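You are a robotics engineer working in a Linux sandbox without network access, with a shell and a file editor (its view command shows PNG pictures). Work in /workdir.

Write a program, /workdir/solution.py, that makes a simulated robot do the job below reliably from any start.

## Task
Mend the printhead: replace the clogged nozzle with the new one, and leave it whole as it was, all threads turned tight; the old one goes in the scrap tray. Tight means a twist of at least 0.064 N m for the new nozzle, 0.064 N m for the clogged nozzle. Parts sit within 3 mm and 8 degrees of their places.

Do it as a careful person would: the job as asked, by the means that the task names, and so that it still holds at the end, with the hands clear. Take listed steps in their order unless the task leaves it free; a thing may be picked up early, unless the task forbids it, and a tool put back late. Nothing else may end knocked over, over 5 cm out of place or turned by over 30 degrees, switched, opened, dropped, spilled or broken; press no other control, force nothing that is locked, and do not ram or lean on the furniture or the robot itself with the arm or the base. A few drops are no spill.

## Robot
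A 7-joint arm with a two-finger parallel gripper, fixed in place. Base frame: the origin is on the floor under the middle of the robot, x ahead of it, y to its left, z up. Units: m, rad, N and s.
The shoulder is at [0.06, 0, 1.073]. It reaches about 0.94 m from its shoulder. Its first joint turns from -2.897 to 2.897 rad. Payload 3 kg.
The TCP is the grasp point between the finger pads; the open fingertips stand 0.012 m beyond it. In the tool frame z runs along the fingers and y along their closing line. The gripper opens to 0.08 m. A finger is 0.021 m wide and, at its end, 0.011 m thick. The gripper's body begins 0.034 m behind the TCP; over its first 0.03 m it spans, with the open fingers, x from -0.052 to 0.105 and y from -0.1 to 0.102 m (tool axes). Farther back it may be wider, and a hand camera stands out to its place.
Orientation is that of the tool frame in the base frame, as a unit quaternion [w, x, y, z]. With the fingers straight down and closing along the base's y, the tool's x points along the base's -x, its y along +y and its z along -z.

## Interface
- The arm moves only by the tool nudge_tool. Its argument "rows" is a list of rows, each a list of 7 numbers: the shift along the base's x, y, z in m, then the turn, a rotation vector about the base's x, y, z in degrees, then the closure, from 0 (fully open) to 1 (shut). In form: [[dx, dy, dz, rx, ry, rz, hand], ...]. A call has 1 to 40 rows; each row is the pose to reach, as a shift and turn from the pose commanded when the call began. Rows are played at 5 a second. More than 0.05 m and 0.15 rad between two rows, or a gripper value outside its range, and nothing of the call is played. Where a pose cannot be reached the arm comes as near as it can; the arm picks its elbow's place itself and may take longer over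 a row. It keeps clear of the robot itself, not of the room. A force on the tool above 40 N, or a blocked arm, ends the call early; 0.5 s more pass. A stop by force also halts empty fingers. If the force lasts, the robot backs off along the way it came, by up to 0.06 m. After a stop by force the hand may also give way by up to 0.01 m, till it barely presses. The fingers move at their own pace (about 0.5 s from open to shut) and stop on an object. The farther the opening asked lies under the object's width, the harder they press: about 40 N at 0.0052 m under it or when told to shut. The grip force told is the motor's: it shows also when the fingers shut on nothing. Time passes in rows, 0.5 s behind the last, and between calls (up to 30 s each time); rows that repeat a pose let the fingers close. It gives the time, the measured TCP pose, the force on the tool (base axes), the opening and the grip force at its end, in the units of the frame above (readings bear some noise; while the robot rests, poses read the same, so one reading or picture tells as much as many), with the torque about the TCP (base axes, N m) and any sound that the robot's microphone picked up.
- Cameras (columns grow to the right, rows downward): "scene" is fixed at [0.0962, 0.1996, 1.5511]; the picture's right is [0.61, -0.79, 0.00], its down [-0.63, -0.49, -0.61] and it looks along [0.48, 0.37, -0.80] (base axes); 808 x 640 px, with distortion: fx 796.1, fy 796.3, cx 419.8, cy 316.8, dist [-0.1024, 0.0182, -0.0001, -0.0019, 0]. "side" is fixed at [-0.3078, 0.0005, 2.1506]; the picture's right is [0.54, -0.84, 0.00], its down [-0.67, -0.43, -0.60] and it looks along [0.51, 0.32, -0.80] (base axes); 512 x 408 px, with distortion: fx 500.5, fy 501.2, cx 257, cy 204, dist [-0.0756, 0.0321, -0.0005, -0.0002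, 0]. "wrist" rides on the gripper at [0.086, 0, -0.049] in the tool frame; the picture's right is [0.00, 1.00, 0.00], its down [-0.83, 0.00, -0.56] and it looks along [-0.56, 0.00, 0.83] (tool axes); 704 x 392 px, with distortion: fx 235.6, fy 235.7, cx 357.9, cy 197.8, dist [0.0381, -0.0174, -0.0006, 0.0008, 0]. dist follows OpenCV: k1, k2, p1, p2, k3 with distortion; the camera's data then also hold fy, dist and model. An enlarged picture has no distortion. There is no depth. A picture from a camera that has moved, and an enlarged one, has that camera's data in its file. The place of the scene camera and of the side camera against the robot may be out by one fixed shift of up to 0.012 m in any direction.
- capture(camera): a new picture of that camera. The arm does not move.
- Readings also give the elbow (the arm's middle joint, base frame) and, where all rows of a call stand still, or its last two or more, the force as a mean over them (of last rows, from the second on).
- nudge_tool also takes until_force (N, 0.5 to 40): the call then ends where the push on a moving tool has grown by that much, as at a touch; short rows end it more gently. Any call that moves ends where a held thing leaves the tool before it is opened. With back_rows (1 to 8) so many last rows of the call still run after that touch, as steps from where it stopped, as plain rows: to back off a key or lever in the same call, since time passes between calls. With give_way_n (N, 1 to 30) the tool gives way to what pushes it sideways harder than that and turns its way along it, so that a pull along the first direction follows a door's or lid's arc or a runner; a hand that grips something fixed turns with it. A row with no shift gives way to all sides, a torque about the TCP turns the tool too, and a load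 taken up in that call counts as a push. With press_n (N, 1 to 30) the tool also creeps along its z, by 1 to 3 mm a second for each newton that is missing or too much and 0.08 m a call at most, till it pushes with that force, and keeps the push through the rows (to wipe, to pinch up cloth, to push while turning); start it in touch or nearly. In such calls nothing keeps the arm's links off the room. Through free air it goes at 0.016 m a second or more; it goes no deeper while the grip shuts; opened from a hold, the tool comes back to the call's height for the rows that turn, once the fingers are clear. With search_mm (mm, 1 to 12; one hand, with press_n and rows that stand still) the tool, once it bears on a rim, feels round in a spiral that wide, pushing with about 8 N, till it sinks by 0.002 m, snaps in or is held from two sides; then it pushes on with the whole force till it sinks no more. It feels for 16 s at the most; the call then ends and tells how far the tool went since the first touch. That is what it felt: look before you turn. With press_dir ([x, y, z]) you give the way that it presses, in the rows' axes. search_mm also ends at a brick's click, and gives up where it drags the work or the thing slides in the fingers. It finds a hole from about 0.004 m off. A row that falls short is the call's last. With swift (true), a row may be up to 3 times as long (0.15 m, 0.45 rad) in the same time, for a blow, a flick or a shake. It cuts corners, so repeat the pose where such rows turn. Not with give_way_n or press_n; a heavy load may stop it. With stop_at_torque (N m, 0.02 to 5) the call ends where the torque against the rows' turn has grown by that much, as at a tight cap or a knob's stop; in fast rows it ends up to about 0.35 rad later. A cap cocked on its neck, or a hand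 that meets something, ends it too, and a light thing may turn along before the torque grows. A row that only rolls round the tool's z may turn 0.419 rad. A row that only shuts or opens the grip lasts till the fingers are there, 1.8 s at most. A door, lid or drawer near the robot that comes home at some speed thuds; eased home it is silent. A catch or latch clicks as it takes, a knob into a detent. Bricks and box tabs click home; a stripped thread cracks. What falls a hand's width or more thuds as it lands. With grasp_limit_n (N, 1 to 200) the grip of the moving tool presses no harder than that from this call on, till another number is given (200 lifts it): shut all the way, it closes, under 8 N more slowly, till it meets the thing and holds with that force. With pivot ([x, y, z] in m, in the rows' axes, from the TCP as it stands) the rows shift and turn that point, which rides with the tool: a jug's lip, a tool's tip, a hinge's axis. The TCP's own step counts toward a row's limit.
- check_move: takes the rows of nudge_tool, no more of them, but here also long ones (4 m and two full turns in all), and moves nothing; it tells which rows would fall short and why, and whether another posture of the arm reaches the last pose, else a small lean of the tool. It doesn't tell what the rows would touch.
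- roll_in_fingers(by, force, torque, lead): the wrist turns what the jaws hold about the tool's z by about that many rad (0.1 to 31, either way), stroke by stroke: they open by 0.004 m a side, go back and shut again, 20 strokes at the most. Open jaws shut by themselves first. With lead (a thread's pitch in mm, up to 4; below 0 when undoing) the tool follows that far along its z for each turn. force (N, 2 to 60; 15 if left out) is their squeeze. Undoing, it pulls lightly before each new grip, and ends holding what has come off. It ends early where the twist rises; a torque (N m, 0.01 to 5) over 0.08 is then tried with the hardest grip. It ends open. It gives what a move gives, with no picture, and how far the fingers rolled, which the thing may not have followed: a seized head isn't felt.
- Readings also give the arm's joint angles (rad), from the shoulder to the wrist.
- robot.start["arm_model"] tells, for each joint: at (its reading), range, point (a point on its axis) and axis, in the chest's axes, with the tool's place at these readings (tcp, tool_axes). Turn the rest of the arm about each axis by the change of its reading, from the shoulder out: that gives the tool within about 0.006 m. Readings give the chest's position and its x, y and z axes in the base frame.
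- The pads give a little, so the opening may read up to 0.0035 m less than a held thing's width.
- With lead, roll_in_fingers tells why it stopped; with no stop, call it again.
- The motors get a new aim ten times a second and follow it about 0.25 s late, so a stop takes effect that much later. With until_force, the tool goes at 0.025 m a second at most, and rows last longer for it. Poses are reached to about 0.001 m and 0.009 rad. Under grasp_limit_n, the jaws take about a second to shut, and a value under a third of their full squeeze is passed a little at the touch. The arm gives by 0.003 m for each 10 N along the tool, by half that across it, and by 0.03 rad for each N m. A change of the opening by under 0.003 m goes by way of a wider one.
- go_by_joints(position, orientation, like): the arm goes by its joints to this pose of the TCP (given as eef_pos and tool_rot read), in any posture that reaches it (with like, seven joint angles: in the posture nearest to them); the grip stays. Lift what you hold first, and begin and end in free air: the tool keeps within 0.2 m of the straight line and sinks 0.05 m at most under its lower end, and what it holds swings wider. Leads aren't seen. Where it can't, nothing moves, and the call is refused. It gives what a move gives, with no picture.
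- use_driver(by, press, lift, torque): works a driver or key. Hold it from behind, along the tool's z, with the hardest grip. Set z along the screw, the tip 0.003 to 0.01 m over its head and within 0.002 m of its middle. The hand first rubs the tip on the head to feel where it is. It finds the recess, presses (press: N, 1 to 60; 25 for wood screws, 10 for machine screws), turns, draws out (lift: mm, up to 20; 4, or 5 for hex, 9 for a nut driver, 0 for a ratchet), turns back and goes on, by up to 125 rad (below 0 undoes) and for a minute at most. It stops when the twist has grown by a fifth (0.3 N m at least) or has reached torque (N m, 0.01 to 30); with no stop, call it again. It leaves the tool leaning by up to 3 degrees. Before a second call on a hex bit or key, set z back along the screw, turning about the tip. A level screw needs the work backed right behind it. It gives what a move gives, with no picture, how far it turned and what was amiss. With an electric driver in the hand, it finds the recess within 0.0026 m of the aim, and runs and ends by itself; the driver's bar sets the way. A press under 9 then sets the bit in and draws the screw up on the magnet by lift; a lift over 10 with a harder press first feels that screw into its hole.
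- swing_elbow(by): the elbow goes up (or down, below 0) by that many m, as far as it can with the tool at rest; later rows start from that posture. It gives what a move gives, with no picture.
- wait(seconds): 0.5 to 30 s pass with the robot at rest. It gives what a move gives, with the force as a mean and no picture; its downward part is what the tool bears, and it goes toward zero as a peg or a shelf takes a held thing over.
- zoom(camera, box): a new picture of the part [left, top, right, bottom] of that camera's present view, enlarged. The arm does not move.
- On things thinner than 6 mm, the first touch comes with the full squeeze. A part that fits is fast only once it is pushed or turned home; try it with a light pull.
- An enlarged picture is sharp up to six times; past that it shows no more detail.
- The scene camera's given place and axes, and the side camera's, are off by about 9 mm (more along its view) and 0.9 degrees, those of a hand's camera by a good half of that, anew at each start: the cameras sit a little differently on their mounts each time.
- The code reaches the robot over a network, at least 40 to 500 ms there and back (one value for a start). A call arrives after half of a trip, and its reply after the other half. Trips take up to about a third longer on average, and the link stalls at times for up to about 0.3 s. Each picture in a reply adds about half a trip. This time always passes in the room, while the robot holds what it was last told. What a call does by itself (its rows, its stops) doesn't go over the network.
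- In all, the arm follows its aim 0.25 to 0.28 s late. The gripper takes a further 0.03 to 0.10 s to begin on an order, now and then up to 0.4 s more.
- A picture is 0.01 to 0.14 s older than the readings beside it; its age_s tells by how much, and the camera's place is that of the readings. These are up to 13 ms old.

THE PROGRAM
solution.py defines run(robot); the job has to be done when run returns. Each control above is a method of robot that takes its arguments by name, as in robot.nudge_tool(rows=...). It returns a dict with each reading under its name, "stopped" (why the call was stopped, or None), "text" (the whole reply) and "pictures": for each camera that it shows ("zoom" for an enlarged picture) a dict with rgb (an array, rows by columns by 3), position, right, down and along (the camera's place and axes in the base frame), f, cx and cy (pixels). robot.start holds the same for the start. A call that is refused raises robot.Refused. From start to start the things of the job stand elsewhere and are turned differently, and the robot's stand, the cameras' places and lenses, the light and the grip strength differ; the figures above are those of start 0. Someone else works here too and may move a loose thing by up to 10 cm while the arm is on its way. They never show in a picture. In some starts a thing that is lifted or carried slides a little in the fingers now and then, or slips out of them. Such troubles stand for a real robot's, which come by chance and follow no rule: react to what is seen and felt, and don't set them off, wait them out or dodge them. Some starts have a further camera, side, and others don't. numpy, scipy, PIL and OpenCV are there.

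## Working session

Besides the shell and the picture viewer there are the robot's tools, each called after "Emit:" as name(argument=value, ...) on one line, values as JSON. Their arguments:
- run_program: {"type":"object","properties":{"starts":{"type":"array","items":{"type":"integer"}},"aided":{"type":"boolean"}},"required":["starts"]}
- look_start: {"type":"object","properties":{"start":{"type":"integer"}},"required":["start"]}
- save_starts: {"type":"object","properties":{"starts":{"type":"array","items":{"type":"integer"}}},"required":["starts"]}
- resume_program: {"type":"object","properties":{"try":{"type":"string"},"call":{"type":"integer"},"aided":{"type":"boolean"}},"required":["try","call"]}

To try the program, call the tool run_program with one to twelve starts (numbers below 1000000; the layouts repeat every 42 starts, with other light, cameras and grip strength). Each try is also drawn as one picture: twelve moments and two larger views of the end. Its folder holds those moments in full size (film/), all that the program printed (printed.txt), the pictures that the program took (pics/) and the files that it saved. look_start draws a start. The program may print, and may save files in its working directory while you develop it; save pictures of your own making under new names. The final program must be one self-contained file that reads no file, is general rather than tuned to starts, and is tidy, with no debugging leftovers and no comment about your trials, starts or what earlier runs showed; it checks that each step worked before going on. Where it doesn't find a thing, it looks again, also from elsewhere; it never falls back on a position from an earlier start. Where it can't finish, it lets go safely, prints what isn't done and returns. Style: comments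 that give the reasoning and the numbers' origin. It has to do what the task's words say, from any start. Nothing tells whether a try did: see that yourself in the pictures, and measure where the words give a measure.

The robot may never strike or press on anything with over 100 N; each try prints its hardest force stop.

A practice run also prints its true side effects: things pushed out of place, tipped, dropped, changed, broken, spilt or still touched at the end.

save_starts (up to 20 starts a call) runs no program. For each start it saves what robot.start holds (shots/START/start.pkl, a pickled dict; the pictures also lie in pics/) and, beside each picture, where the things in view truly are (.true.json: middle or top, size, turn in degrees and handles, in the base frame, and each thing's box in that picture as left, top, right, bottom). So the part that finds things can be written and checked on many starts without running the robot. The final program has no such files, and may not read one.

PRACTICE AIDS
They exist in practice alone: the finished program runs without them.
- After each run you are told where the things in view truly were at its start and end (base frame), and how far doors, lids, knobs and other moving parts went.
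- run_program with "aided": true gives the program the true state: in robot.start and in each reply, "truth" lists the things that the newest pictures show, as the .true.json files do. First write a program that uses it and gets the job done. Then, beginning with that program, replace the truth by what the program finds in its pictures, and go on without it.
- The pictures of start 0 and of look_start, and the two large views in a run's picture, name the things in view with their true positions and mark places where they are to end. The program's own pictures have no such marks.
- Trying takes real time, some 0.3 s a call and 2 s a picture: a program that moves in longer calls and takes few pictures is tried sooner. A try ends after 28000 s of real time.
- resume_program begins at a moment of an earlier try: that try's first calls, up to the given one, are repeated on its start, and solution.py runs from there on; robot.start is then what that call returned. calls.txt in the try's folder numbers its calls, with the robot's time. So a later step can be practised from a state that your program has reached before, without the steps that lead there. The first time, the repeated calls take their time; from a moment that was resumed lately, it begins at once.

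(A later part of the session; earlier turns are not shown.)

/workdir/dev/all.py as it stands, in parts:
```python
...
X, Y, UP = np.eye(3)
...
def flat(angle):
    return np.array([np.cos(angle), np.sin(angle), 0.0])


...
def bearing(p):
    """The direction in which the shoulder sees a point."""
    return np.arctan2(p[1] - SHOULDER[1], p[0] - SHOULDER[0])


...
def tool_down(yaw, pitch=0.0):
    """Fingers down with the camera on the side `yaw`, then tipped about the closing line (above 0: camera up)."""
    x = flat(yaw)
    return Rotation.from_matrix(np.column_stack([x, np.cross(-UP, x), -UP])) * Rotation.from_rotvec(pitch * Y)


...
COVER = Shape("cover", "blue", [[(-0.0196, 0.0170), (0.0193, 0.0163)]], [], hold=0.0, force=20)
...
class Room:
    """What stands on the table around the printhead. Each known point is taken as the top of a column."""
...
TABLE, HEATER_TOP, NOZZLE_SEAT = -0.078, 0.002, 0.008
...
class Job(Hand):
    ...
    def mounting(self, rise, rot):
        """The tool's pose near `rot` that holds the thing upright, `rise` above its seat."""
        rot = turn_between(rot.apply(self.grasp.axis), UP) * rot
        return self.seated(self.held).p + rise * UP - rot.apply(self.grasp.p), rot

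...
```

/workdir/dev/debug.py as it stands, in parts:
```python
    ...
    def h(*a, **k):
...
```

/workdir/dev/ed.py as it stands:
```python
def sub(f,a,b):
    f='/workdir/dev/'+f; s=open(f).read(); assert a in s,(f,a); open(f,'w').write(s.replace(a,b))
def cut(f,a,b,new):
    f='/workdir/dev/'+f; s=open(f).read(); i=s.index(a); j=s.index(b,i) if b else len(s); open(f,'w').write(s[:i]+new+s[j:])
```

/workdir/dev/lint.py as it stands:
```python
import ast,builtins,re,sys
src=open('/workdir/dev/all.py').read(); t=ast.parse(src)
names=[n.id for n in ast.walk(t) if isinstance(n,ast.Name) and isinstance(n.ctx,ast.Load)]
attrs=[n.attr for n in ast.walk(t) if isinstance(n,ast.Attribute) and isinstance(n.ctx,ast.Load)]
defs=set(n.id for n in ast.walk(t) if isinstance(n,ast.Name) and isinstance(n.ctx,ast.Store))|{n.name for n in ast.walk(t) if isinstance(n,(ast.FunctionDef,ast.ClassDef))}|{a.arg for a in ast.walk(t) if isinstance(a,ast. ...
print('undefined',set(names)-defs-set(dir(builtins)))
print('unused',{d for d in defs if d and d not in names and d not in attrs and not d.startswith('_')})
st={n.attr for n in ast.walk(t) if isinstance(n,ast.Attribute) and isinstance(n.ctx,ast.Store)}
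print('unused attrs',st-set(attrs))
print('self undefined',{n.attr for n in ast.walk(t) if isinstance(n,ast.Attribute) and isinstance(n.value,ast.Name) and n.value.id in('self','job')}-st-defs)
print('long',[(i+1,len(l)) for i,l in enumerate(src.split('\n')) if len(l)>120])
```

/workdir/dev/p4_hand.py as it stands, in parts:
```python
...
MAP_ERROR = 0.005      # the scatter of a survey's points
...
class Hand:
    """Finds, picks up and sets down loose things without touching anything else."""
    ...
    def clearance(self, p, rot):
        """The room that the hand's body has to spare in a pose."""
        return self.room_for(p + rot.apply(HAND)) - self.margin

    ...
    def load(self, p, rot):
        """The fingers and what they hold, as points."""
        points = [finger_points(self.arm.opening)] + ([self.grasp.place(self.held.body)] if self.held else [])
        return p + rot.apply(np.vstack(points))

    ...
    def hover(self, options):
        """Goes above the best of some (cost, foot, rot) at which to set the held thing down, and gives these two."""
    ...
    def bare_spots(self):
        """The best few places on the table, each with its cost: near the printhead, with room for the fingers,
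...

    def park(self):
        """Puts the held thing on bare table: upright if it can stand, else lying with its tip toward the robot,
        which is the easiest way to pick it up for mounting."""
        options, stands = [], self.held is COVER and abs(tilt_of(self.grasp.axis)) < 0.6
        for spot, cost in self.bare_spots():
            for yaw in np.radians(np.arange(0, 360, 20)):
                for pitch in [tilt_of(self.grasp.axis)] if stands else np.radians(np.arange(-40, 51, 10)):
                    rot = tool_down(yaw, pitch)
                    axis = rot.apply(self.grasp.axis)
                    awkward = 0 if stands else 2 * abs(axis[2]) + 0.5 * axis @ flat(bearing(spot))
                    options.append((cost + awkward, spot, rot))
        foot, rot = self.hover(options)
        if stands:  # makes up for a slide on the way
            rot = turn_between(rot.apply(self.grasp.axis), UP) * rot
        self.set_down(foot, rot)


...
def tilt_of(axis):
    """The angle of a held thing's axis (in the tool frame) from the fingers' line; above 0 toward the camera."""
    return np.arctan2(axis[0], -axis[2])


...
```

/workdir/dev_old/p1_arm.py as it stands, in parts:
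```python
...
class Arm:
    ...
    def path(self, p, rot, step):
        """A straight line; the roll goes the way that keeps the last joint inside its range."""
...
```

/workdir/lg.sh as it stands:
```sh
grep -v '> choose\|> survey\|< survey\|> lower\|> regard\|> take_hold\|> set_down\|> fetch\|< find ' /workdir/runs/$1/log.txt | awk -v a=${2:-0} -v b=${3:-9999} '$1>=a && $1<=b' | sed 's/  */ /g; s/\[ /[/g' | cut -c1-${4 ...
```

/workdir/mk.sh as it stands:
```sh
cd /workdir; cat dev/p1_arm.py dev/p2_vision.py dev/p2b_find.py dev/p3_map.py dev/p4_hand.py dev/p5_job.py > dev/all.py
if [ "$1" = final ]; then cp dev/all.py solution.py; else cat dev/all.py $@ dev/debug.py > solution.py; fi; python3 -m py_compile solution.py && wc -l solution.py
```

```bash
cd /workdir; sh lg.sh 037_start89 88 345 200
```

```text
 89 243 > inspect new nozzle [384.6 636.8 750.3]
 94 264 J [1.667, 0.948, -0.759, 1.464, 0.716, 1.021, 1.203]
 95 264 fit new nozzle 3 P([384.9 640.6 748.5] ax[0.294 -0.956 -0.012]) 0.89
 95 264 fit new nozzle 3 P([384.9 640.6 748.5] ax[0.294 -0.956 -0.013]) 0.89
 95 264 fit new nozzle 3 P([384.9 640.1 748.1] ax[-0.414 0.494 0.765]) 0.31
 95 264 < inspect P([384.9 640.6 748.5] ax[0.294 -0.956 -0.012])
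 95 264 truth ([0.383, 0.646, 0.748], 'tilt', 90, 'yaw', -163.0)
 95 264 < locate P([384.9 640.6 748.5] ax[0.294 -0.956 -0.012])
 95 264 truth ([0.383, 0.646, 0.748], 'tilt', 90, 'yaw', -163.0)
 95 264 > pick new nozzle P([384.9 640.6 748.5] ax[0.294 -0.956 -0.012])
 96 264 < choose ([383.7 642.4 756.1], z[0.22 -0.36 -0.91]x[0.48 -0.77 0.42])
101 279 fit new nozzle 1 P([384.8 640.4 748.5] ax[0.294 -0.956 -0.012]) 0.94
103 284 . nudge {'until_force': 3.5} -> [0.3836, 0.642, 0.7554] F [0.2, -0.3, 0.6] op 0.0361 | 
107 289 . nudge {'grasp_limit_n': 25} -> [0.3836, 0.6431, 0.7563] F [-0.5, -1.0, 0.2] op 0.0144 | 
107 289 grasp P([-0.7 0. 8.2] ax[0.87 0.258 0.419]) tilt 115.7 world P([385.1 640.7 748.5] ax[0.294 -0.956 -0.012]) ([0.383, 0.644, 0.748], 'tilt', 90, 'yaw', -149.0)
108 291 ~ new nozzle [0.383, 0.644, 0.748] -> [0.383, 0.644, 0.797] tilt 90
109 291 grasp P([-2.4 -0. 11.8] ax[0.87 0.258 0.419]) tilt 115.7 world P([385.4 640.9 793.3] ax[0.294 -0.956 -0.012]) ([0.384, 0.644, 0.797], 'tilt', 90, 'yaw', -149.0)
109 291 > mount
109 291 > park
110 291 < choose ([294.1 668.7 760. ], z[-0.06 -0.34 -0.94]x[-0.16 -0.93 0.34])
111 303 ~ new nozzle [0.383, 0.644, 0.797] -> [0.294, 0.669, 0.807] tilt 95
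112 303 grasp P([-2.4 -0. 11.8] ax[0.87 0.258 0.419]) tilt 115.7 world P([293.8 665.8 803.2] ax[-0.419 -0.903 -0.093]) ([0.294, 0.669, 0.806], 'tilt', 95, 'yaw', 165.0)
113 307 ~ new nozzle [0.294, 0.669, 0.806] -> [0.294, 0.671, 0.749] tilt 95
113 307 . nudge {'until_force': 2.5} -> [0.2937, 0.6691, 0.7571] F [-0.2, -0.3, 0.6] op 0.0144 | stopped in row 12: the force on the tool changed by as much 
115 310 < fit_new False
115 310 > fit_new
115 310 > locate new nozzle
115 310 > find new nozzle
125 322 > inspect new nozzle [293.9 664.5 746.5]
131 344 fit new nozzle 3 P([293.3 665.3 748. ] ax[-0.168 -0.986 -0.002]) 0.88
131 344 fit new nozzle 3 P([291.9 663.2 746.2] ax[0.477 0.495 0.726]) 0.29
131 344 fit new nozzle 3 P([293.7 662.1 746.6] ax[-0.575 0.788 0.219]) 0.29
131 344 < inspect P([293.3 665.3 748. ] ax[-0.168 -0.986 -0.002])
131 344 truth ([0.294, 0.671, 0.748], 'tilt', 90, 'yaw', 170.0)
131 344 < locate P([293.3 665.3 748. ] ax[-0.168 -0.986 -0.002])
131 344 truth ([0.294, 0.671, 0.748], 'tilt', 90, 'yaw', 170.0)
131 344 > pick new nozzle P([293.3 665.3 748. ] ax[-0.168 -0.986 -0.002])
132 344 < choose ([293.3 665.8 753.7], z[-0.01 -0.09 -1. ]x[-0.17 -0.98 0.09])
138 358 fit new nozzle 1 P([293.2 665.7 748. ] ax[-0.168 -0.986 -0.002]) 0.86
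140 362 . nudge {'until_force': 3.5} -> [0.2929, 0.6662, 0.7541] F [0.2, 0.4, -0.3] op 0.0333 | 
144 367 . nudge {'grasp_limit_n': 25} -> [0.2938, 0.6654, 0.7542] F [0.4, 0.6, -0.5] op 0.0143 | 
144 367 grasp P([-0.4 0. 6.2] ax[0.996 -0.003 0.092]) tilt 95.3 world P([293.7 665.3 748. ] ax[-0.168 -0.986 -0.002]) ([0.295, 0.671, 0.748], 'tilt', 90, 'yaw', 171.0)
145 369 ~ new nozzle [0.295, 0.671, 0.748] -> [0.295, 0.67, 0.798] tilt 90
146 369 grasp P([-0.4 0. 6.2] ax[0.996 -0.003 0.092]) tilt 95.3 world P([293.6 664.7 797.6] ax[-0.168 -0.986 -0.002]) ([0.295, 0.67, 0.797], 'tilt', 90, 'yaw', 171.0)
146 369 > mount
146 369 > park
147 369 < choose ([301.5 466.3 754.5], z[-0.09 -0.15 -0.98]x[-0.49 -0.85 0.17])
148 382 ~ new nozzle [0.295, 0.67, 0.797] -> [0.303, 0.472, 0.803] tilt 84
149 382 grasp P([-0.4 0. 6.2] ax[0.996 -0.003 0.092]) tilt 95.3 world P([299.9 467.7 804.3] ax[-0.494 -0.866 0.081]) ([0.303, 0.472, 0.802], 'tilt', 84, 'yaw', 156.0)
150 386 ~ new nozzle [0.303, 0.472, 0.802] -> [0.305, 0.47, 0.748] tilt 84
150 386 . nudge {'until_force': 2.5} -> [0.3024, 0.4658, 0.7554] F [-0.2, 0.3, 1.0] op 0.0143 | stopped in row 12: the force on the tool changed by as much 
152 389 < fit_new False
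152 389 > fit_new
152 389 > locate new nozzle
152 389 > find new nozzle
162 400 > inspect new nozzle [301.3 461.8 748.5]
163 414 J [2.857, -1.588, -1.592, 2.206, -1.6, 1.569, -0.73]
165 417 . nudge {} -> [0.302, 0.4617, 0.8552] F [0.3, 0.7, -0.7] op 0.0797 | row 10 (row 10: joint 1 at its end (1 is at the shoulder); short by 0.003 m and 0.052 rad) 
166 418 ! inspect Setback('the arm was stopped: row 10 (row 10: joint 1 at its end (1 is at the shoulder); short by 0.003 m and 0.052 rad)')
166 418 ! find Setback('the arm was stopped: row 10 (row 10: joint 1 at its end (1 is at the shoulder); short by 0.003 m and 0.052 rad)')
166 418 ! locate Setback('the arm was stopped: row 10 (row 10: joint 1 at its end (1 is at the shoulder); short by 0.003 m and 0.052 rad)')
166 418 ! fit_new Setback('the arm was stopped: row 10 (row 10: joint 1 at its end (1 is at the shoulder); short by 0.003 m and 0.052 rad)')
168 422 . nudge {'until_force': 15} -> [0.3026, 0.4617, 0.8951] F [0.6, 0.0, -0.3] op 0.0797 | 
169 423 . swing {'by': 0.4} -> [0.3025, 0.4616, 0.895] F [0.4, 0.4, 0.2] op 0.0797 | row 1 [2.859, -1.196, -1.635, 2.211, -1.3, 1.304, 0.37]
170 425 J [2.772, -0.895, -1.204, 1.913, -0.819, 1.628, 0.185]
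171 427 J [2.449, -0.977, -0.941, 2.22, -0.738, 1.623, 0.239]
172 430 . go_by {'position': [0.25533126191053646, 0.37181406390888094, 1.163], 'orientation': [0.0, -0.5171680417812353, 0.8558838803016228, 0.0], 'like': [1.0870776380142946, -0.44, 0, 2.3, 0, 1.29,
172 430 > fit_new
172 430 > locate new nozzle
172 430 > find new nozzle
182 440 > inspect new nozzle [301.8 463.1 746.6]
188 461 fit new nozzle 3 P([301.5 464.4 747.8] ax[-0.496 -0.868 0.003]) 0.91
188 461 fit new nozzle 3 P([299. 462.1 746.6] ax[0.942 0.248 0.225]) 0.3
188 461 fit new nozzle 3 P([300. 461.9 747.5] ax[0.368 0.438 0.82 ]) 0.27
188 461 < inspect P([301.5 464.4 747.8] ax[-0.496 -0.868 0.003])
188 461 truth ([0.304, 0.469, 0.748], 'tilt', 90, 'yaw', 150.0)
188 461 < locate P([301.5 464.4 747.8] ax[-0.496 -0.868 0.003])
188 461 truth ([0.304, 0.469, 0.748], 'tilt', 90, 'yaw', 150.0)
188 461 > pick new nozzle P([301.5 464.4 747.8] ax[-0.496 -0.868 0.003])
189 461 < choose ([300.8 463.3 755.1], z[0.13 0.22 -0.97]x[-0.48 -0.84 -0.26])
195 475 fit new nozzle 1 P([301.6 465.1 747.8] ax[-0.496 -0.868 0.003]) 0.83
197 480 . nudge {'until_force': 3.5} -> [0.3001, 0.463, 0.7549] F [0.3, -0.4, 0.1] op 0.0335 | 
201 485 . nudge {'grasp_limit_n': 25} -> [0.3001, 0.4622, 0.7554] F [0.0, 0.0, 0.5] op 0.0144 | 
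201 485 grasp P([-0.5 -0. 8. ] ax[0.965 0.006 -0.262]) tilt 74.8 world P([301.3 464.5 747.8] ax[-0.496 -0.868 0.003]) ([0.304, 0.469, 0.748], 'tilt', 90, 'yaw', 149.0)
202 487 ~ new nozzle [0.304, 0.469, 0.748] -> [0.303, 0.469, 0.799] tilt 90
203 487 grasp P([-0.5 -0. 8. ] ax[0.965 0.006 -0.262]) tilt 74.8 world P([300.5 464.2 798.7] ax[-0.496 -0.868 0.003]) ([0.303, 0.469, 0.798], 'tilt', 90, 'yaw', 149.0)
203 487 > mount
204 487 < choose ([473.6 559.6 830.4], z[0.84 -0.48 -0.26]x[0.23 -0.13 0.97])
205 491 ~ new nozzle [0.303, 0.469, 0.798] -> [0.404, 0.579, 0.748] tilt 90
205 491 . nudge {} -> [0.3766, 0.5062, 0.8351] F [-0.7, 0.1, -0.9] op 0.0 | stopped in row 12: the held thing left the tool; the command 
206 492 ! mount Setback('the new nozzle is not in the fingers')
206 492 ! fit_new Setback('the new nozzle is not in the fingers')
208 496 J [1.855, 0.569, -0.77, 2.108, -0.382, 0.565, -0.25]
208 496 . nudge {'until_force': 15} -> [0.3773, 0.5062, 0.8749] F [0.8, 0.3, -0.3] op 0.0339 | 
209 497 . swing {'by': 0.4} -> [0.3772, 0.5063, 0.8758] F [-0.7, 0.3, 0.1] op 0.0339 | row 1 [1.546, 0.466, -0.452, 2.084, -0.67, 0.653, -0.065]
209 497 > fit_new
209 497 > locate new nozzle
209 497 > find new nozzle
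219 509 > inspect new nozzle [401.3 573.3 746.3]
225 531 fit new nozzle 3 P([401.4 574.2 748.5] ax[-0.484 -0.875 -0.007]) 0.74
225 531 fit new nozzle 3 P([400.5 573.5 747.2] ax[0.483 0.338 0.808]) 0.28
225 531 fit new nozzle 3 P([400.7 572.3 750.3] ax[0.818 0.458 -0.349]) 0.26
225 531 < inspect P([401.4 574.2 748.5] ax[-0.484 -0.875 -0.007])
225 531 truth ([0.404, 0.579, 0.748], 'tilt', 90, 'yaw', 151.0)
225 531 < locate P([401.4 574.2 748.5] ax[-0.484 -0.875 -0.007])
225 531 truth ([0.404, 0.579, 0.748], 'tilt', 90, 'yaw', 151.0)
225 531 > pick new nozzle P([401.4 574.2 748.5] ax[-0.484 -0.875 -0.007])
226 531 < choose ([400.7 573.8 754.5], z[0.15 0.09 -0.98]x[0.84 0.51 0.17])
232 542 fit new nozzle 1 P([401.2 574.1 748.5] ax[-0.484 -0.875 -0.007]) 0.86
234 547 ~ nozzle block [0.355, 0.576, 0.753] -> [0.353, 0.574, 0.753] tilt 0
234 547 . nudge {'until_force': 3.5} -> [0.3998, 0.5728, 0.7578] F [0.6, -0.6, 0.5] op 0.0481 | stopped in row 6: the force on the tool changed by as much a 
234 547 ! lower Setback('the hand met something on its way down')
234 547 ! pick Setback('the hand met something on its way down')
234 547 ! fit_new Setback('the hand met something on its way down')
236 550 . nudge {'until_force': 15} -> [0.3998, 0.5734, 0.798] F [-0.3, -0.2, 0.3] op 0.0598 | 
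236 550 > fit_new
236 550 > locate new nozzle
236 550 > find new nozzle
246 564 > inspect new nozzle [400.6 571.9 747.8]
252 585 fit new nozzle 3 P([401.4 574.2 748.7] ax[-0.479 -0.877 -0.022]) 0.75
252 585 fit new nozzle 3 P([401.2 573.4 749.2] ax[0.426 0.259 0.867]) 0.28
252 585 fit new nozzle 3 P([401.4 574.2 748.7] ax[-0.478 -0.878 -0.022]) 0.76
252 585 < inspect P([401.4 574.2 748.7] ax[-0.478 -0.878 -0.022])
252 585 truth ([0.404, 0.579, 0.748], 'tilt', 90, 'yaw', 151.0)
252 585 < locate P([401.4 574.2 748.7] ax[-0.478 -0.878 -0.022])
252 585 truth ([0.404, 0.579, 0.748], 'tilt', 90, 'yaw', 151.0)
252 585 > pick new nozzle P([401.4 574.2 748.7] ax[-0.478 -0.878 -0.022])
253 585 < choose ([400.5 573.9 754.5], z[0.17 0.05 -0.98]x[-0.94 -0.28 -0.17])
259 600 fit new nozzle 1 P([401.1 573.8 748.7] ax[-0.478 -0.878 -0.022]) 0.46
261 604 . nudge {'until_force': 3.5} -> [0.4005, 0.5738, 0.7554] F [0.2, -0.1, 1.2] op 0.058 | stopped in row 6: the force on the tool changed by as much a 
262 607 . nudge {'grasp_limit_n': 25} -> [0.4004, 0.574, 0.7556] F [0.1, 0.2, 0.3] op 0.0179 | 
262 607 grasp P([0.2 -0. 6.9] ax[0.701 -0.706 -0.098]) tilt 82.0 world P([401.4 574.2 748.7] ax[-0.478 -0.878 -0.022]) ([0.405, 0.578, 0.748], 'tilt', 90, 'yaw', 132.0)
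263 609 ~ new nozzle [0.405, 0.578, 0.748] -> [0.404, 0.577, 0.798] tilt 90
264 609 grasp P([0.2 -0. 6.9] ax[0.701 -0.706 -0.098]) tilt 82.0 world P([400.5 574. 798.9] ax[-0.478 -0.878 -0.022]) ([0.404, 0.577, 0.798], 'tilt', 90, 'yaw', 132.0)
264 609 > mount
264 609 > park
265 609 < choose ([293.3 658.3 754.5], z[0.17 -0. -0.98]x[-0.98 0. -0.17])
266 620 ~ new nozzle [0.404, 0.577, 0.798] -> [0.3, 0.661, 0.802] tilt 90
267 620 grasp P([0.2 -0. 6.9] ax[0.701 -0.706 -0.098]) tilt 82.0 world P([295.1 658.1 803.2] ax[-0.707 -0.706 -0.025]) ([0.299, 0.661, 0.802], 'tilt', 90, 'yaw', 116.0)
268 623 ~ new nozzle [0.299, 0.661, 0.802] -> [0.299, 0.662, 0.748] tilt 90
268 623 . nudge {'until_force': 2.5} -> [0.2937, 0.6592, 0.7554] F [-0.6, -0.3, 0.4] op 0.0179 | stopped in row 12: the force on the tool changed by as much 
270 627 < fit_new False
270 627 > fit_new
270 627 > locate new nozzle
270 627 > find new nozzle
280 638 > inspect new nozzle [294. 658.3 747. ]
286 658 fit new nozzle 3 P([294. 659.4 748.3] ax[-0.909 -0.417 -0.003]) 0.89
286 658 fit new nozzle 3 P([293.5 659.6 746.7] ax[-0.659 -0.512 0.551]) 0.5
286 658 fit new nozzle 3 P([293.7 659.2 747.9] ax[0.679 0.029 0.733]) 0.34
286 658 < inspect P([294. 659.4 748.3] ax[-0.909 -0.417 -0.003])
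286 658 truth ([0.299, 0.662, 0.748], 'tilt', 90, 'yaw', 115.0)
286 658 < locate P([294. 659.4 748.3] ax[-0.909 -0.417 -0.003])
286 658 truth ([0.299, 0.662, 0.748], 'tilt', 90, 'yaw', 115.0)
286 658 > pick new nozzle P([294. 659.4 748.3] ax[-0.909 -0.417 -0.003])
287 658 < choose ([293.2 659.1 754.5], z[0.16 0.07 -0.98]x[-0.9 -0.41 -0.17])
293 670 fit new nozzle 1 P([293.5 659. 748.3] ax[-0.909 -0.417 -0.003]) 0.84
295 675 . nudge {'until_force': 3.5} -> [0.2935, 0.66, 0.7545] F [-0.3, 0.0, -0.3] op 0.0339 | 
299 680 . nudge {'grasp_limit_n': 25} -> [0.2927, 0.6592, 0.7548] F [0.2, -1.0, 0.2] op 0.0144 | 
299 680 grasp P([-0.1 -0. 6.6] ax[0.985 -0.001 -0.171]) tilt 80.2 world P([293.8 659.7 748.3] ax[-0.909 -0.417 -0.003]) ([0.299, 0.662, 0.748], 'tilt', 90, 'yaw', 114.0)
300 682 ~ new nozzle [0.299, 0.662, 0.748] -> [0.3, 0.662, 0.798] tilt 90
301 682 grasp P([-0.1 -0. 6.6] ax[0.985 -0.001 -0.171]) tilt 80.2 world P([294.1 659.7 798.6] ax[-0.909 -0.417 -0.003]) ([0.3, 0.662, 0.799], 'tilt', 90, 'yaw', 114.0)
301 682 > mount
301 682 > park
302 682 < choose ([383.8 459.1 754.5], z[0.03 0.17 -0.98]x[-0.17 -0.97 -0.17])
303 695 ~ new nozzle [0.3, 0.662, 0.798] -> [0.385, 0.465, 0.802] tilt 90
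304 695 grasp P([-0.1 -0. 6.6] ax[0.985 -0.001 -0.171]) tilt 80.2 world P([384.3 459.8 802.3] ax[-0.172 -0.985 -0.001]) ([0.386, 0.465, 0.802], 'tilt', 90, 'yaw', 170.0)
305 699 ~ new nozzle [0.386, 0.465, 0.802] -> [0.386, 0.466, 0.748] tilt 90
305 699 . nudge {'until_force': 2.5} -> [0.3845, 0.4594, 0.7547] F [0.1, 0.2, 0.3] op 0.0144 | stopped in row 12: the force on the tool changed by as much 
307 702 < fit_new False
307 702 > fit_new
307 702 > locate new nozzle
307 702 > find new nozzle
317 714 > inspect new nozzle [385.2 458.9 747.1]
323 735 fit new nozzle 3 P([385. 460.4 748.1] ax[-0.175 -0.984 -0.002]) 0.88
323 735 fit new nozzle 3 P([383.7 457.9 748.3] ax[0.676 0.685 0.273]) 0.23
323 735 fit new nozzle 3 P([384.5 459.5 749.5] ax[-0.174 0.385 0.906]) 0.34
323 735 < inspect P([385. 460.4 748.1] ax[-0.175 -0.984 -0.002])
323 735 truth ([0.386, 0.466, 0.748], 'tilt', 90, 'yaw', 170.0)
323 735 < locate P([385. 460.4 748.1] ax[-0.175 -0.984 -0.002])
323 735 truth ([0.386, 0.466, 0.748], 'tilt', 90, 'yaw', 170.0)
323 735 > pick new nozzle P([385. 460.4 748.1] ax[-0.175 -0.984 -0.002])
324 735 < choose ([384.7 459.1 755.1], z[0.05 0.25 -0.97]x[-0.17 -0.95 -0.26])
330 750 fit new nozzle 1 P([384.8 460.5 748.1] ax[-0.175 -0.984 -0.002]) 0.79
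332 755 . nudge {'until_force': 3.5} -> [0.3853, 0.4598, 0.7547] F [-0.4, 0.3, -0.5] op 0.0335 | 
336 759 . nudge {'grasp_limit_n': 25} -> [0.3841, 0.46, 0.7555] F [0.3, -0.7, -0.2] op 0.0143 | 
336 759 grasp P([1.3 -0. 7.3] ax[0.967 -0.002 -0.255]) tilt 75.2 world P([384.2 460.6 748.1] ax[-0.175 -0.984 -0.002]) ([0.385, 0.466, 0.748], 'tilt', 90, 'yaw', 169.0)
337 761 ~ new nozzle [0.385, 0.466, 0.748] -> [0.386, 0.465, 0.797] tilt 90
338 761 grasp P([1.3 0. 7.3] ax[0.967 -0.002 -0.255]) tilt 75.2 world P([384.7 459.4 797.3] ax[-0.175 -0.985 -0. ]) ([0.386, 0.465, 0.797], 'tilt', 90, 'yaw', 169.0)
338 761 > mount
339 761 < choose ([473.5 558.9 828.4], z[0.88 -0.41 -0.25]x[0.23 -0.11 0.97])
340 768 ~ new nozzle [0.386, 0.465, 0.797] -> [0.481, 0.557, 0.865] tilt 0
341 768 grasp P([1.3 -0. 7.3] ax[0.967 -0.002 -0.255]) tilt 75.2 world P([481.2 556.6 870.8] ax[0.004 0.003 1. ]) ([0.481, 0.557, 0.865], 'tilt', 0, 'yaw', -160.0)
342 769 ~ new nozzle [0.481, 0.557, 0.865] -> [0.481, 0.556, 0.842] tilt 1
345 773 ~ new nozzle [0.48, 0.555, 0.843] -> [0.48, 0.556, 0.829] tilt 1
345 773 . nudge {'until_force': 6} -> [0.4727, 0.5589, 0.8349] F [-0.6, -0.2, -0.3] op 0.0143 | 
```

View /workdir/runs/037_start89/film.png

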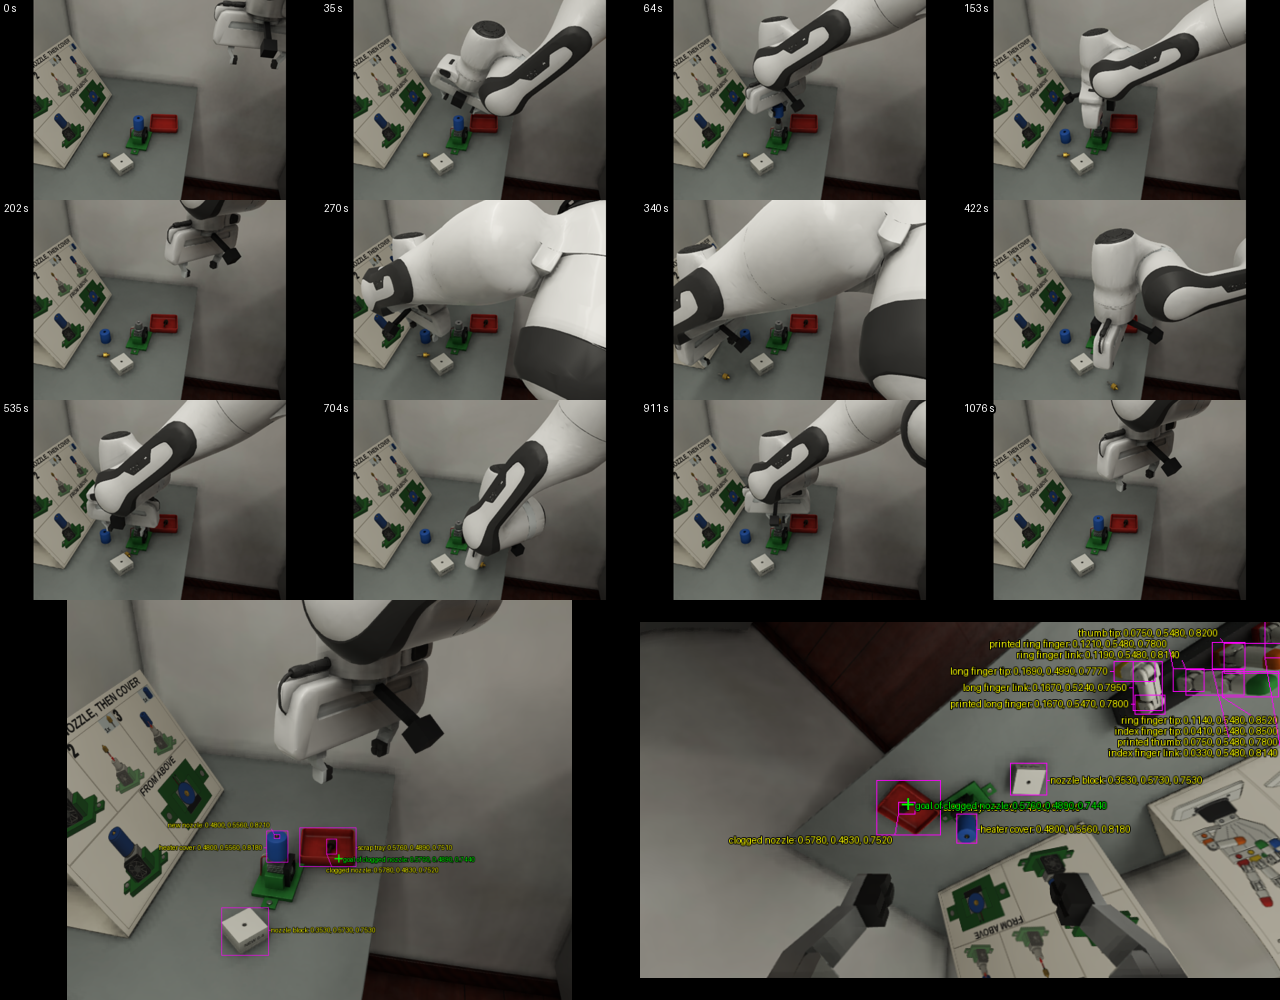

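```bash
cd /workdir; python3 - <<'E'
exec(open('/workdir/dev/ed.py').read())
cut('p4_hand.py','''    def park(self):''','''        foot, rot = self.hover(options)
        if stands''','''    def awkwardness(self, spot, axis):
        """The cost of laying a thing down with this axis. It should be level, with its tip toward the robot, and
        leave room for the hand to lean by 15 degrees, which is how a lying thing is picked up for mounting."""
        regrasp = spot + 0.015 * UP, tool_down(np.arctan2(axis[1], axis[0]), -0.26)
        return 2 * abs(axis[2]) + 0.5 * axis @ flat(bearing(spot)) + 60 * max(0, 0.012 - self.clearance(*regrasp))

    def park(self):
        """Puts the held thing on bare table: upright if it can stand, else lying."""
        options, stands = [], self.held is COVER and abs(tilt_of(self.grasp.axis)) < 0.6
        for spot, cost in self.bare_spots():
            for yaw in np.radians(np.arange(0, 360, 20)):
                for pitch in [tilt_of(self.grasp.axis)] if stands else np.radians(np.arange(-40, 51, 10)):
                    rot = tool_down(yaw, pitch)
                    awkward = 0 if stands else self.awkwardness(spot, rot.apply(self.grasp.axis))
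                    options.append((cost + awkward, spot, rot))
''')
E
sh mk.sh; python3 dev/lint.py
cat > /tmp/t3.py <<'E'
import sys,time; sys.path.insert(0,'/workdir/dev')
from all import *
np.set_printoptions(suppress=True,precision=3)
for mp in ['map089','map125','map246','map280']:
    d=np.load(f'/workdir/runs/037_start89/{mp}.npz'); m=d['middle']; h=Hand.__new__(Hand); h.blocked=[]; h.margin=MAP_ERROR
    h.room=Room(m,m[2]+TABLE); h.room.free=d['free']; h.room.points=d['points'].astype(float)
    t=time.time(); print(mp)
    for spot,c in h.bare_spots():
        r=[(round(h.awkwardness(spot,flat(a)),2),int(np.degrees(a)),round(h.clearance(spot+0.015*UP,tool_down(a,-0.26)),3)) for a in np.radians(np.arange(0,360,20))]
        print(spot,round(c,2),sorted(r)[:3])
    print(time.time()-t)
E
python3 /tmp/t3.py | sed 's/np.float[0-9]*//g'
```

```text
1660 solution.py
undefined set()
unused {'run'}
unused attrs set()
self undefined set()
long []
map089
[0.294 0.667 0.74 ] -0.56 [((-0.28), 220, (0.009)), ((0.13), 200, (0.005)), ((0.17), 260, (0.001))]
[0.384 0.46  0.74 ] -0.39 [((-0.5), 239, (0.012)), ((-0.45), 260, (0.016)), ((-0.42), 220, (0.011))]
[0.276 0.631 0.74 ] -0.37 [((-0.16), 180, (0.016)), ((0.09), 260, (0.002)), ((0.13), 239, (0.002))]
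[0.285 0.478 0.74 ] -0.36 [((-0.36), 200, (0.014)), ((-0.24), 300, (0.011)), ((-0.07), 320, (0.011))]
[0.276 0.523 0.74 ] -0.33 [((0.39), 320, (0.003)), ((0.52), 239, (-0.005)), ((0.53), 260, (-0.005))]
[0.321 0.46  0.74 ] -0.3 [((-0.47), 260, (0.015)), ((-0.46), 239, (0.011)), ((-0.41), 220, (0.011))]
0.7203094959259033
map125
[0.366 0.676 0.74 ] -0.46 [((0.52), 239, (-0.005)), ((0.54), 260, (-0.005)), ((0.57), 220, (-0.005))]
[0.375 0.46  0.74 ] -0.38 [((-0.19), 260, (0.008)), ((-0.14), 280, (0.008)), ((-0.13), 200, (0.007))]
[0.303 0.469 0.74 ] -0.37 [((-0.34), 200, (0.012)), ((-0.29), 239, (0.008)), ((-0.04), 220, (0.005))]
[0.267 0.595 0.74 ] -0.33 [((0.35), 260, (-0.002)), ((0.53), 239, (-0.005)), ((0.58), 280, (-0.005))]
[0.276 0.532 0.74 ] -0.32 [((0.52), 239, (-0.005)), ((0.53), 260, (-0.005)), ((0.58), 220, (-0.005))]
[0.402 0.64  0.74 ] -0.21 [((0.37), 280, (-0.001)), ((0.4), 140, (0.007)), ((0.47), 200, (-0.002))]
0.642719030380249
map246
[0.294 0.658 0.74 ] -0.55 [((-0.29), 239, (0.009)), ((-0.17), 180, (0.013)), ((-0.16), 260, (0.007))]
[0.375 0.676 0.74 ] -0.41 [((0.27), 220, (0.0)), ((0.52), 239, (-0.005)), ((0.54), 260, (-0.005))]
[0.294 0.469 0.74 ] -0.36 [((-0.4), 280, (0.016)), ((-0.36), 200, (0.016)), ((-0.35), 260, (0.01))]
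[0.33  0.676 0.74 ] -0.34 [((0.04), 220, (0.004)), ((0.06), 239, (0.003)), ((0.51), 200, (-0.002))]
[0.384 0.46  0.74 ] -0.34 [((-0.5), 239, (0.016)), ((-0.48), 220, (0.016)), ((-0.45), 260, (0.016))]
[0.267 0.604 0.74 ] -0.31 [((0.49), 80, (0.013)), ((0.53), 239, (-0.005)), ((0.53), 260, (-0.005))]
0.6545443534851074
map280
[0.375 0.676 0.74 ] -0.44 [((0.39), 220, (-0.002)), ((0.52), 239, (-0.005)), ((0.54), 260, (-0.005))]
[0.384 0.46  0.74 ] -0.39 [((-0.45), 260, (0.012)), ((-0.21), 280, (0.01)), ((0.26), 200, (0.001))]
[0.294 0.469 0.74 ] -0.36 [((-0.22), 200, (0.01)), ((0.0), 220, (0.004)), ((0.06), 239, (0.003))]
[0.339 0.46  0.74 ] -0.3 [((-0.36), 200, (0.012)), ((-0.22), 280, (0.009)), ((0.02), 180, (0.007))]
[0.276 0.523 0.74 ] -0.28 [((0.4), 220, (-0.002)), ((0.52), 239, (-0.005)), ((0.53), 260, (-0.005))]
[0.267 0.595 0.74 ] -0.26 [((0.35), 239, (-0.002)), ((0.35), 260, (-0.002)), ((0.58), 280, (-0.005))]
0.6783902645111084
```

```bash
cd /workdir; python3 - <<'E'
import json,glob
for s in range(30):
    for f in glob.glob(f'shots/{s}/**/*.true.json',recursive=True):
        T=json.load(open(f)); T=T if isinstance(T,list) else T.get('things',T)
        n=[t for t in T if t['name']=='new nozzle']
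        if n: print(s,n[0]['centre'],n[0].get('tilt'),end=' | '); break
    else: print(s,'?',end=' | ')
E
```

```text
0 [0.529, 0.484, 0.76] 0 | 1 [0.34, 0.451, 0.76] 0 | 2 [0.402, 0.504, 0.76] 0 | 3 [0.503, 0.566, 0.76] 0 | 4 [0.526, 0.475, 0.76] 0 | 5 [0.383, 0.646, 0.748] 90 | 6 [0.47, 0.66, 0.76] 0 | 7 [0.432, 0.487, 0.76] 0 | 8 [0.317, 0.508, 0.76] 0 | 9 [0.534, 0.415, 0.76] 0 | 10 [0.585, 0.163, 0.76] 0 | 11 [0.369, 0.504, 0.76] 0 | 12 [0.322, 0.418, 0.76] 0 | 13 [0.548, 0.614, 0.76] 0 | 14 [0.376, 0.612, 0.76] 0 | 15 [0.88, 0.037, 0.76] 0 | 16 [0.518, 0.521, 0.768] 0 | 17 [0.365, 0.642, 0.76] 0 | 18 [0.53, 0.024, 0.76] 0 | 19 [0.348, 0.5, 0.76] 0 | 20 [0.357, 0.579, 0.76] 0 | 21 [0.254, 0.524, 0.76] 0 | 22 [0.646, 0.44, 0.76] 0 | 23 [0.17, 0.429, 0.76] 0 | 24 [0.4, 0.512, 0.76] 0 | 25 [0.58, 0.678, 0.76] 0 | 26 [0.617, 0.421, 0.76] 0 | 27 [0.425, 0.507, 0.76] 0 | 28 [0.452, 0.387, 0.76] 0 | 29 [0.638, 0.487, 0.76] 0 | 
```

Emit:
run_program(starts=[131,173], aided=true)

```text
start 131: the program ran to its end; ended at 673 s after 267 calls; force stops 0; side effects: none; picture: runs/038_start131/film.png
truly, at the start (base frame, m): new nozzle middle [0.383, 0.646, 0.748], turned -163.0 degrees; heater cover middle [0.48, 0.556, 0.818], turned 0.0 degrees; clogged nozzle middle [0.48, 0.556, 0.821], turned 0.0 degrees; scrap tray top [0.576, 0.489, 0.744], turned 99.0 degrees; nozzle block middle [0.356, 0.576, 0.753], turned -37.0 degrees; long finger link middle [0.167, 0.524, 0.795], turned to 85.0 degrees (shut 0.0, open 95.0); long finger tip middle [0.169, 0.499, 0.777], turned to 85.0 degrees (shut 0.0, open 95.0); ring finger tip middle [0.114, 0.548, 0.852], turned to 0.0 degrees (shut 0.0, open 95.0); printed long finger middle [0.167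, 0.547, 0.78], turned 0.0 degrees; scrap tray middle [0.576, 0.489, 0.751], turned 99.0 degrees; ring finger link middle [0.118, 0.548, 0.814], turned to 0.0 degrees (shut 0.0, open 95.0); printed ring finger middle [0.121, 0.548, 0.78], turned 0.0 degrees; thumb tip middle [0.075, 0.548, 0.82], turned to 0.0 degrees (shut 0.0, open 95.0); index finger tip middle [0.041, 0.548, 0.85], turned to 0.0 degrees (shut 0.0, open 95.0)
truly, at the end (base frame, m): new nozzle middle [0.48, 0.556, 0.821], turned 112.0 degrees; heater cover middle [0.48, 0.556, 0.818], turned -8.0 degrees; clogged nozzle middle [0.584, 0.491, 0.752], turned 98.0 degrees; scrap tray top [0.576, 0.489, 0.744], turned 99.0 degrees; nozzle block middle [0.356, 0.576, 0.753], turned -37.0 degrees; long finger link middle [0.167, 0.524, 0.795], turned to 85.0 degrees (shut 0.0, open 95.0); long finger tip middle [0.169, 0.499, 0.777], turned to 85.0 degrees (shut 0.0, open 95.0); ring finger tip middle [0.114, 0.548, 0.852], turned to 0.0 degrees (shut 0.0, open 95.0); printed long finger middle [0.167, 0.547, 0.78], turned 0.0 degrees; scrap tray middle [0.576, 0.489, 0.751], turned 99.0 degrees; ring finger link middle [0.118, 0.548, 0.814], turned to 0.0 degrees (shut 0.0, open 95.0); printed ring finger middle [0.121, 0.548, 0.78], turned 0.0 degrees; thumb tip middle [0.075, 0.548, 0.82], turned to 0.0 degrees (shut 0.0, open 95.0); index finger tip middle [0.041, 0.548, 0.85], turned to 0.0 degrees (shut 0.0, open 95.0); printed thumb middle [0.075, 0.548, 0.78], turned 0.0 degrees; index finger link middle [0.033, 0.548, 0.814], turned to 0.0 degrees (shut 0.0, open 95.0)
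truly, parts that move: long finger link turns from 0 (shut) to 95 (open) degrees: 85 at the start, 85 to 85 on the way, 85 at the end; long finger tip turns from 0 (shut) to 95 (open) degrees: 85 at the start, 85 to 85 on the way, 85 at the end; ring finger tip turns from 0 (shut) to 95 (open) degrees: 0 at the start, 0 to 0 on the way, 0 at the end; ring finger link turns from 0 (shut) to 95 (open) degrees: 0 at the start, 0 to 0 on the way, 0 at the end; thumb tip turns from 0 (shut) to 95 (open) degrees: 0 at the start, 0 to 0 on the way, 0 at the end; index finger tip turns from 0 (shut) to 95 (open) degrees: 0 at the start, 0 to 0 on the way, 0 at the end; index finger link turns from 0 (shut) to 95 (open) degrees: 0 at the start, 0 to 0 on the way, 0 at the end
Trying again: the cover is no longer where it was seen.
The printhead is mended.

start 173: the program ran to its end; ended at 527 s after 175 calls; force stops 0; side effects: none; picture: runs/038_start173/film.png
truly, at the start (base frame, m): new nozzle middle [0.383, 0.646, 0.748], turned -163.0 degrees; heater cover middle [0.48, 0.556, 0.818], turned 0.0 degrees; clogged nozzle middle [0.48, 0.556, 0.821], turned 0.0 degrees; scrap tray top [0.576, 0.489, 0.744], turned 99.0 degrees; ring finger tip middle [0.114, 0.548, 0.852], turned to 0.0 degrees (shut 0.0, open 95.0); long finger link middle [0.167, 0.524, 0.795], turned to 85.0 degrees (shut 0.0, open 95.0); ring finger link middle [0.118, 0.548, 0.814], turned to 0.0 degrees (shut 0.0, open 95.0); long finger tip middle [0.169, 0.499, 0.777], turned to 85.0 degrees (shut 0.0, open 95.0); printed long finger middle [0.167, 0.547, 0.78], turned 0.0 degrees; thumb tip middle [0.075, 0.548, 0.82], turned to 0.0 degrees (shut 0.0, open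 95.0); printed ring finger middle [0.121, 0.548, 0.78], turned 0.0 degrees; nozzle block middle [0.356, 0.576, 0.753], turned -37.0 degrees; finger holder middle [0.075, 0.556, 0.758], turned 0.0 degrees
truly, at the end (base frame, m): new nozzle middle [0.48, 0.556, 0.821], turned -84.0 degrees; heater cover middle [0.48, 0.556, 0.818], turned 0.0 degrees; clogged nozzle middle [0.577, 0.488, 0.752], turned 40.0 degrees; scrap tray top [0.576, 0.491, 0.744], turned 99.0 degrees; nozzle block middle [0.356, 0.576, 0.753], turned -37.0 degrees; long finger link middle [0.167, 0.524, 0.795], turned to 85.0 degrees (shut 0.0, open 95.0); long finger tip middle [0.169, 0.499, 0.777], turned to 85.0 degrees (shut 0.0, open 95.0); ring finger tip middle [0.114, 0.548, 0.852], turned to 0.0 degrees (shut 0.0, open 95.0); printed long finger middle [0.167, 0.547, 0.78], turned 0.0 degrees; scrap tray middle [0.576, 0.491, 0.751], turned 99.0 degrees; ring finger link middle [0.118, 0.548, 0.814], turned to 0.0 degrees (shut 0.0, open 95.0); printed ring finger middle [0.121, 0.548, 0.78], turned 0.0 degrees; thumb tip middle [0.075, 0.548, 0.82], turned to 0.0 degrees (shut 0.0, open 95.0); index finger tip middle [0.041, 0.548, 0.85], turned to 0.0 degrees (shut 0.0, open 95.0); printed thumb middle [0.075, 0.548, 0.78], turned 0.0 degrees; index finger link middle [0.033, 0.548, 0.814], turned to 0.0 degrees (shut 0.0, open 95.0)
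truly, parts that move: ring finger tip turns from 0 (shut) to 95 (open) degrees: 0 at the start, 0 to 0 on the way, 0 at the end; long finger link turns from 0 (shut) to 95 (open) degrees: 85 at the start, 85 to 85 on the way, 85 at the end; ring finger link turns from 0 (shut) to 95 (open) degrees: 0 at the start, 0 to 0 on the way, 0 at the end; long finger tip turns from 0 (shut) to 95 (open) degrees: 85 at the start, 85 to 85 on the way, 85 at the end; thumb tip turns from 0 (shut) to 95 (open) degrees: 0 at the start, 0 to 0 on the way, 0 at the end; index finger tip turns from 0 (shut) to 95 (open) degrees: 0 at the start, 0 to 0 on the way, 0 at the end; index finger link turns from 0 (shut) to 95 (open) degrees: 0 at the start, 0 to 0 on the way, 0 at the end
The printhead is mended.
```

```bash
cd /workdir; grep -n -E "!|~|> park|> pick" runs/038_start131/log.txt | sed 's/  */ /g' | cut -c1-170; echo; grep -n -E "!|~|> park|> pick" runs/038_start173/log.txt | sed 's/  */ /g'| cut -c1-170; python3 - <<'E'
import json,glob
for f in glob.glob('shots/3/**/*.true.json',recursive=True)[:1]:
    print([t for t in json.load(open(f)) if 'cover' in t['name']])
E
```

```text
17: 33 62 ~ heater cover [0.48, 0.556, 0.818] -> [0.48, 0.557, 0.872] tilt 0
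21: 34 62 > park
24: 36 68 ~ heater cover [0.48, 0.557, 0.872] -> [0.456, 0.667, 0.815] tilt 0
29: 38 71 ~ heater cover [0.456, 0.667, 0.815] -> [0.456, 0.667, 0.76] tilt 0
40: 52 167 ~ clogged nozzle [0.48, 0.556, 0.823] -> [0.48, 0.556, 0.829] tilt 1
46: 54 170 ~ clogged nozzle [0.48, 0.556, 0.829] -> [0.48, 0.556, 0.851] tilt 1
54: 59 185 ~ clogged nozzle [0.481, 0.557, 0.851] -> [0.561, 0.486, 0.819] tilt 20
59: 62 189 ~ clogged nozzle [0.561, 0.486, 0.819] -> [0.564, 0.488, 0.764] tilt 21
61: 63 191 ~ clogged nozzle [0.564, 0.488, 0.764] -> [0.584, 0.491, 0.752] tilt 90
93: 97 253 > pick new nozzle P([384.5 640.6 748.3] ax[ 0.295 -0.955 -0.004])
102:111 279 ~ new nozzle [0.383, 0.646, 0.748] -> [0.383, 0.647, 0.797] tilt 90
106:112 279 > park
109:114 290 ~ new nozzle [0.383, 0.647, 0.797] -> [0.297, 0.673, 0.804] tilt 90
114:116 293 ~ new nozzle [0.297, 0.673, 0.804] -> [0.297, 0.673, 0.748] tilt 90
131:134 327 > pick new nozzle P([294.5 667.7 748.1] ax[-0.493 -0.87 0.005])
140:148 349 ~ new nozzle [0.298, 0.673, 0.748] -> [0.299, 0.673, 0.797] tilt 90
146:151 356 ~ new nozzle [0.299, 0.673, 0.798] -> [0.479, 0.556, 0.864] tilt 1
149:153 358 ~ new nozzle [0.48, 0.555, 0.864] -> [0.48, 0.557, 0.843] tilt 0
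150:156 361 ~ new nozzle [0.48, 0.557, 0.843] -> [0.48, 0.555, 0.83] tilt 0
152:157 362 ~ new nozzle [0.48, 0.555, 0.83] -> [0.48, 0.556, 0.824] tilt 0
185:192 538 > pick cover P([455.4 667.1 759.5] ax[-0. 0. 1.])
188:195 546 ~ heater cover [0.456, 0.667, 0.76] -> [0.551, 0.659, 0.76] tilt 0
190:199 549 ! pick Setback('the cover is no longer where it was seen')
191:199 549 ! put_cover_on Setback('the cover is no longer where it was seen')
207:217 583 > pick cover P([550.8 659. 759.5] ax[0. 0. 1.])
216:231 608 ~ heater cover [0.552, 0.659, 0.761] -> [0.55, 0.659, 0.813] tilt 0
222:234 612 ~ heater cover [0.55, 0.659, 0.813] -> [0.481, 0.557, 0.867] tilt 9
225:236 613 ~ heater cover [0.481, 0.557, 0.868] -> [0.481, 0.558, 0.863] tilt 9
226:239 617 ~ heater cover [0.48, 0.558, 0.863] -> [0.479, 0.557, 0.842] tilt 7
228:240 623 ~ heater cover [0.479, 0.557, 0.842] -> [0.48, 0.555, 0.827] tilt 6
242:259 659 ~ heater cover [0.48, 0.555, 0.827] -> [0.48, 0.556, 0.819] tilt 3

17: 31 67 ~ heater cover [0.48, 0.556, 0.818] -> [0.479, 0.556, 0.872] tilt 0
21: 32 67 > park
24: 34 73 ~ heater cover [0.479, 0.556, 0.872] -> [0.456, 0.667, 0.814] tilt 1
29: 36 77 ~ heater cover [0.456, 0.667, 0.814] -> [0.456, 0.667, 0.76] tilt 0
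39: 50 175 ~ clogged nozzle [0.48, 0.556, 0.823] -> [0.48, 0.556, 0.829] tilt 1
46: 52 179 ~ clogged nozzle [0.48, 0.556, 0.829] -> [0.48, 0.556, 0.85] tilt 1
54: 57 195 ~ clogged nozzle [0.48, 0.555, 0.85] -> [0.563, 0.502, 0.865] tilt 28
55: 58 197 ~ clogged nozzle [0.563, 0.502, 0.865] -> [0.568, 0.499, 0.818] tilt 29
60: 61 202 ~ clogged nozzle [0.568, 0.499, 0.818] -> [0.568, 0.5, 0.763] tilt 31
62: 62 203 ~ clogged nozzle [0.568, 0.5, 0.763] -> [0.577, 0.488, 0.752] tilt 90
93: 96 274 > pick new nozzle P([384.5 640.5 749.1] ax[ 0.297 -0.955 -0.007])
102:107 298 ~ new nozzle [0.383, 0.646, 0.748] -> [0.383, 0.645, 0.797] tilt 90
108:110 304 ~ new nozzle [0.383, 0.646, 0.797] -> [0.481, 0.555, 0.865] tilt 0
111:112 306 ~ new nozzle [0.481, 0.554, 0.865] -> [0.481, 0.555, 0.845] tilt 0
112:115 309 ~ new nozzle [0.48, 0.555, 0.844] -> [0.481, 0.556, 0.839] tilt 0
114:116 313 ~ new nozzle [0.481, 0.556, 0.839] -> [0.48, 0.556, 0.827] tilt 0
116:117 315 ~ new nozzle [0.48, 0.556, 0.827] -> [0.48, 0.556, 0.824] tilt 0
148:152 476 > pick cover P([455.6 667. 760.5] ax[-0. 0. 1.])
157:160 497 ~ heater cover [0.455, 0.667, 0.76] -> [0.456, 0.667, 0.81] tilt 0
163:163 501 ~ heater cover [0.456, 0.667, 0.81] -> [0.479, 0.556, 0.886] tilt 0
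166:165 503 ~ heater cover [0.479, 0.556, 0.886] -> [0.48, 0.556, 0.865] tilt 0
167:166 507 ~ heater cover [0.48, 0.556, 0.865] -> [0.48, 0.556, 0.819] tilt 0Traceback (most recent call last):
  File "<stdin>", line 3, in <module>
TypeError: string indices must be integers, not 'str'
```

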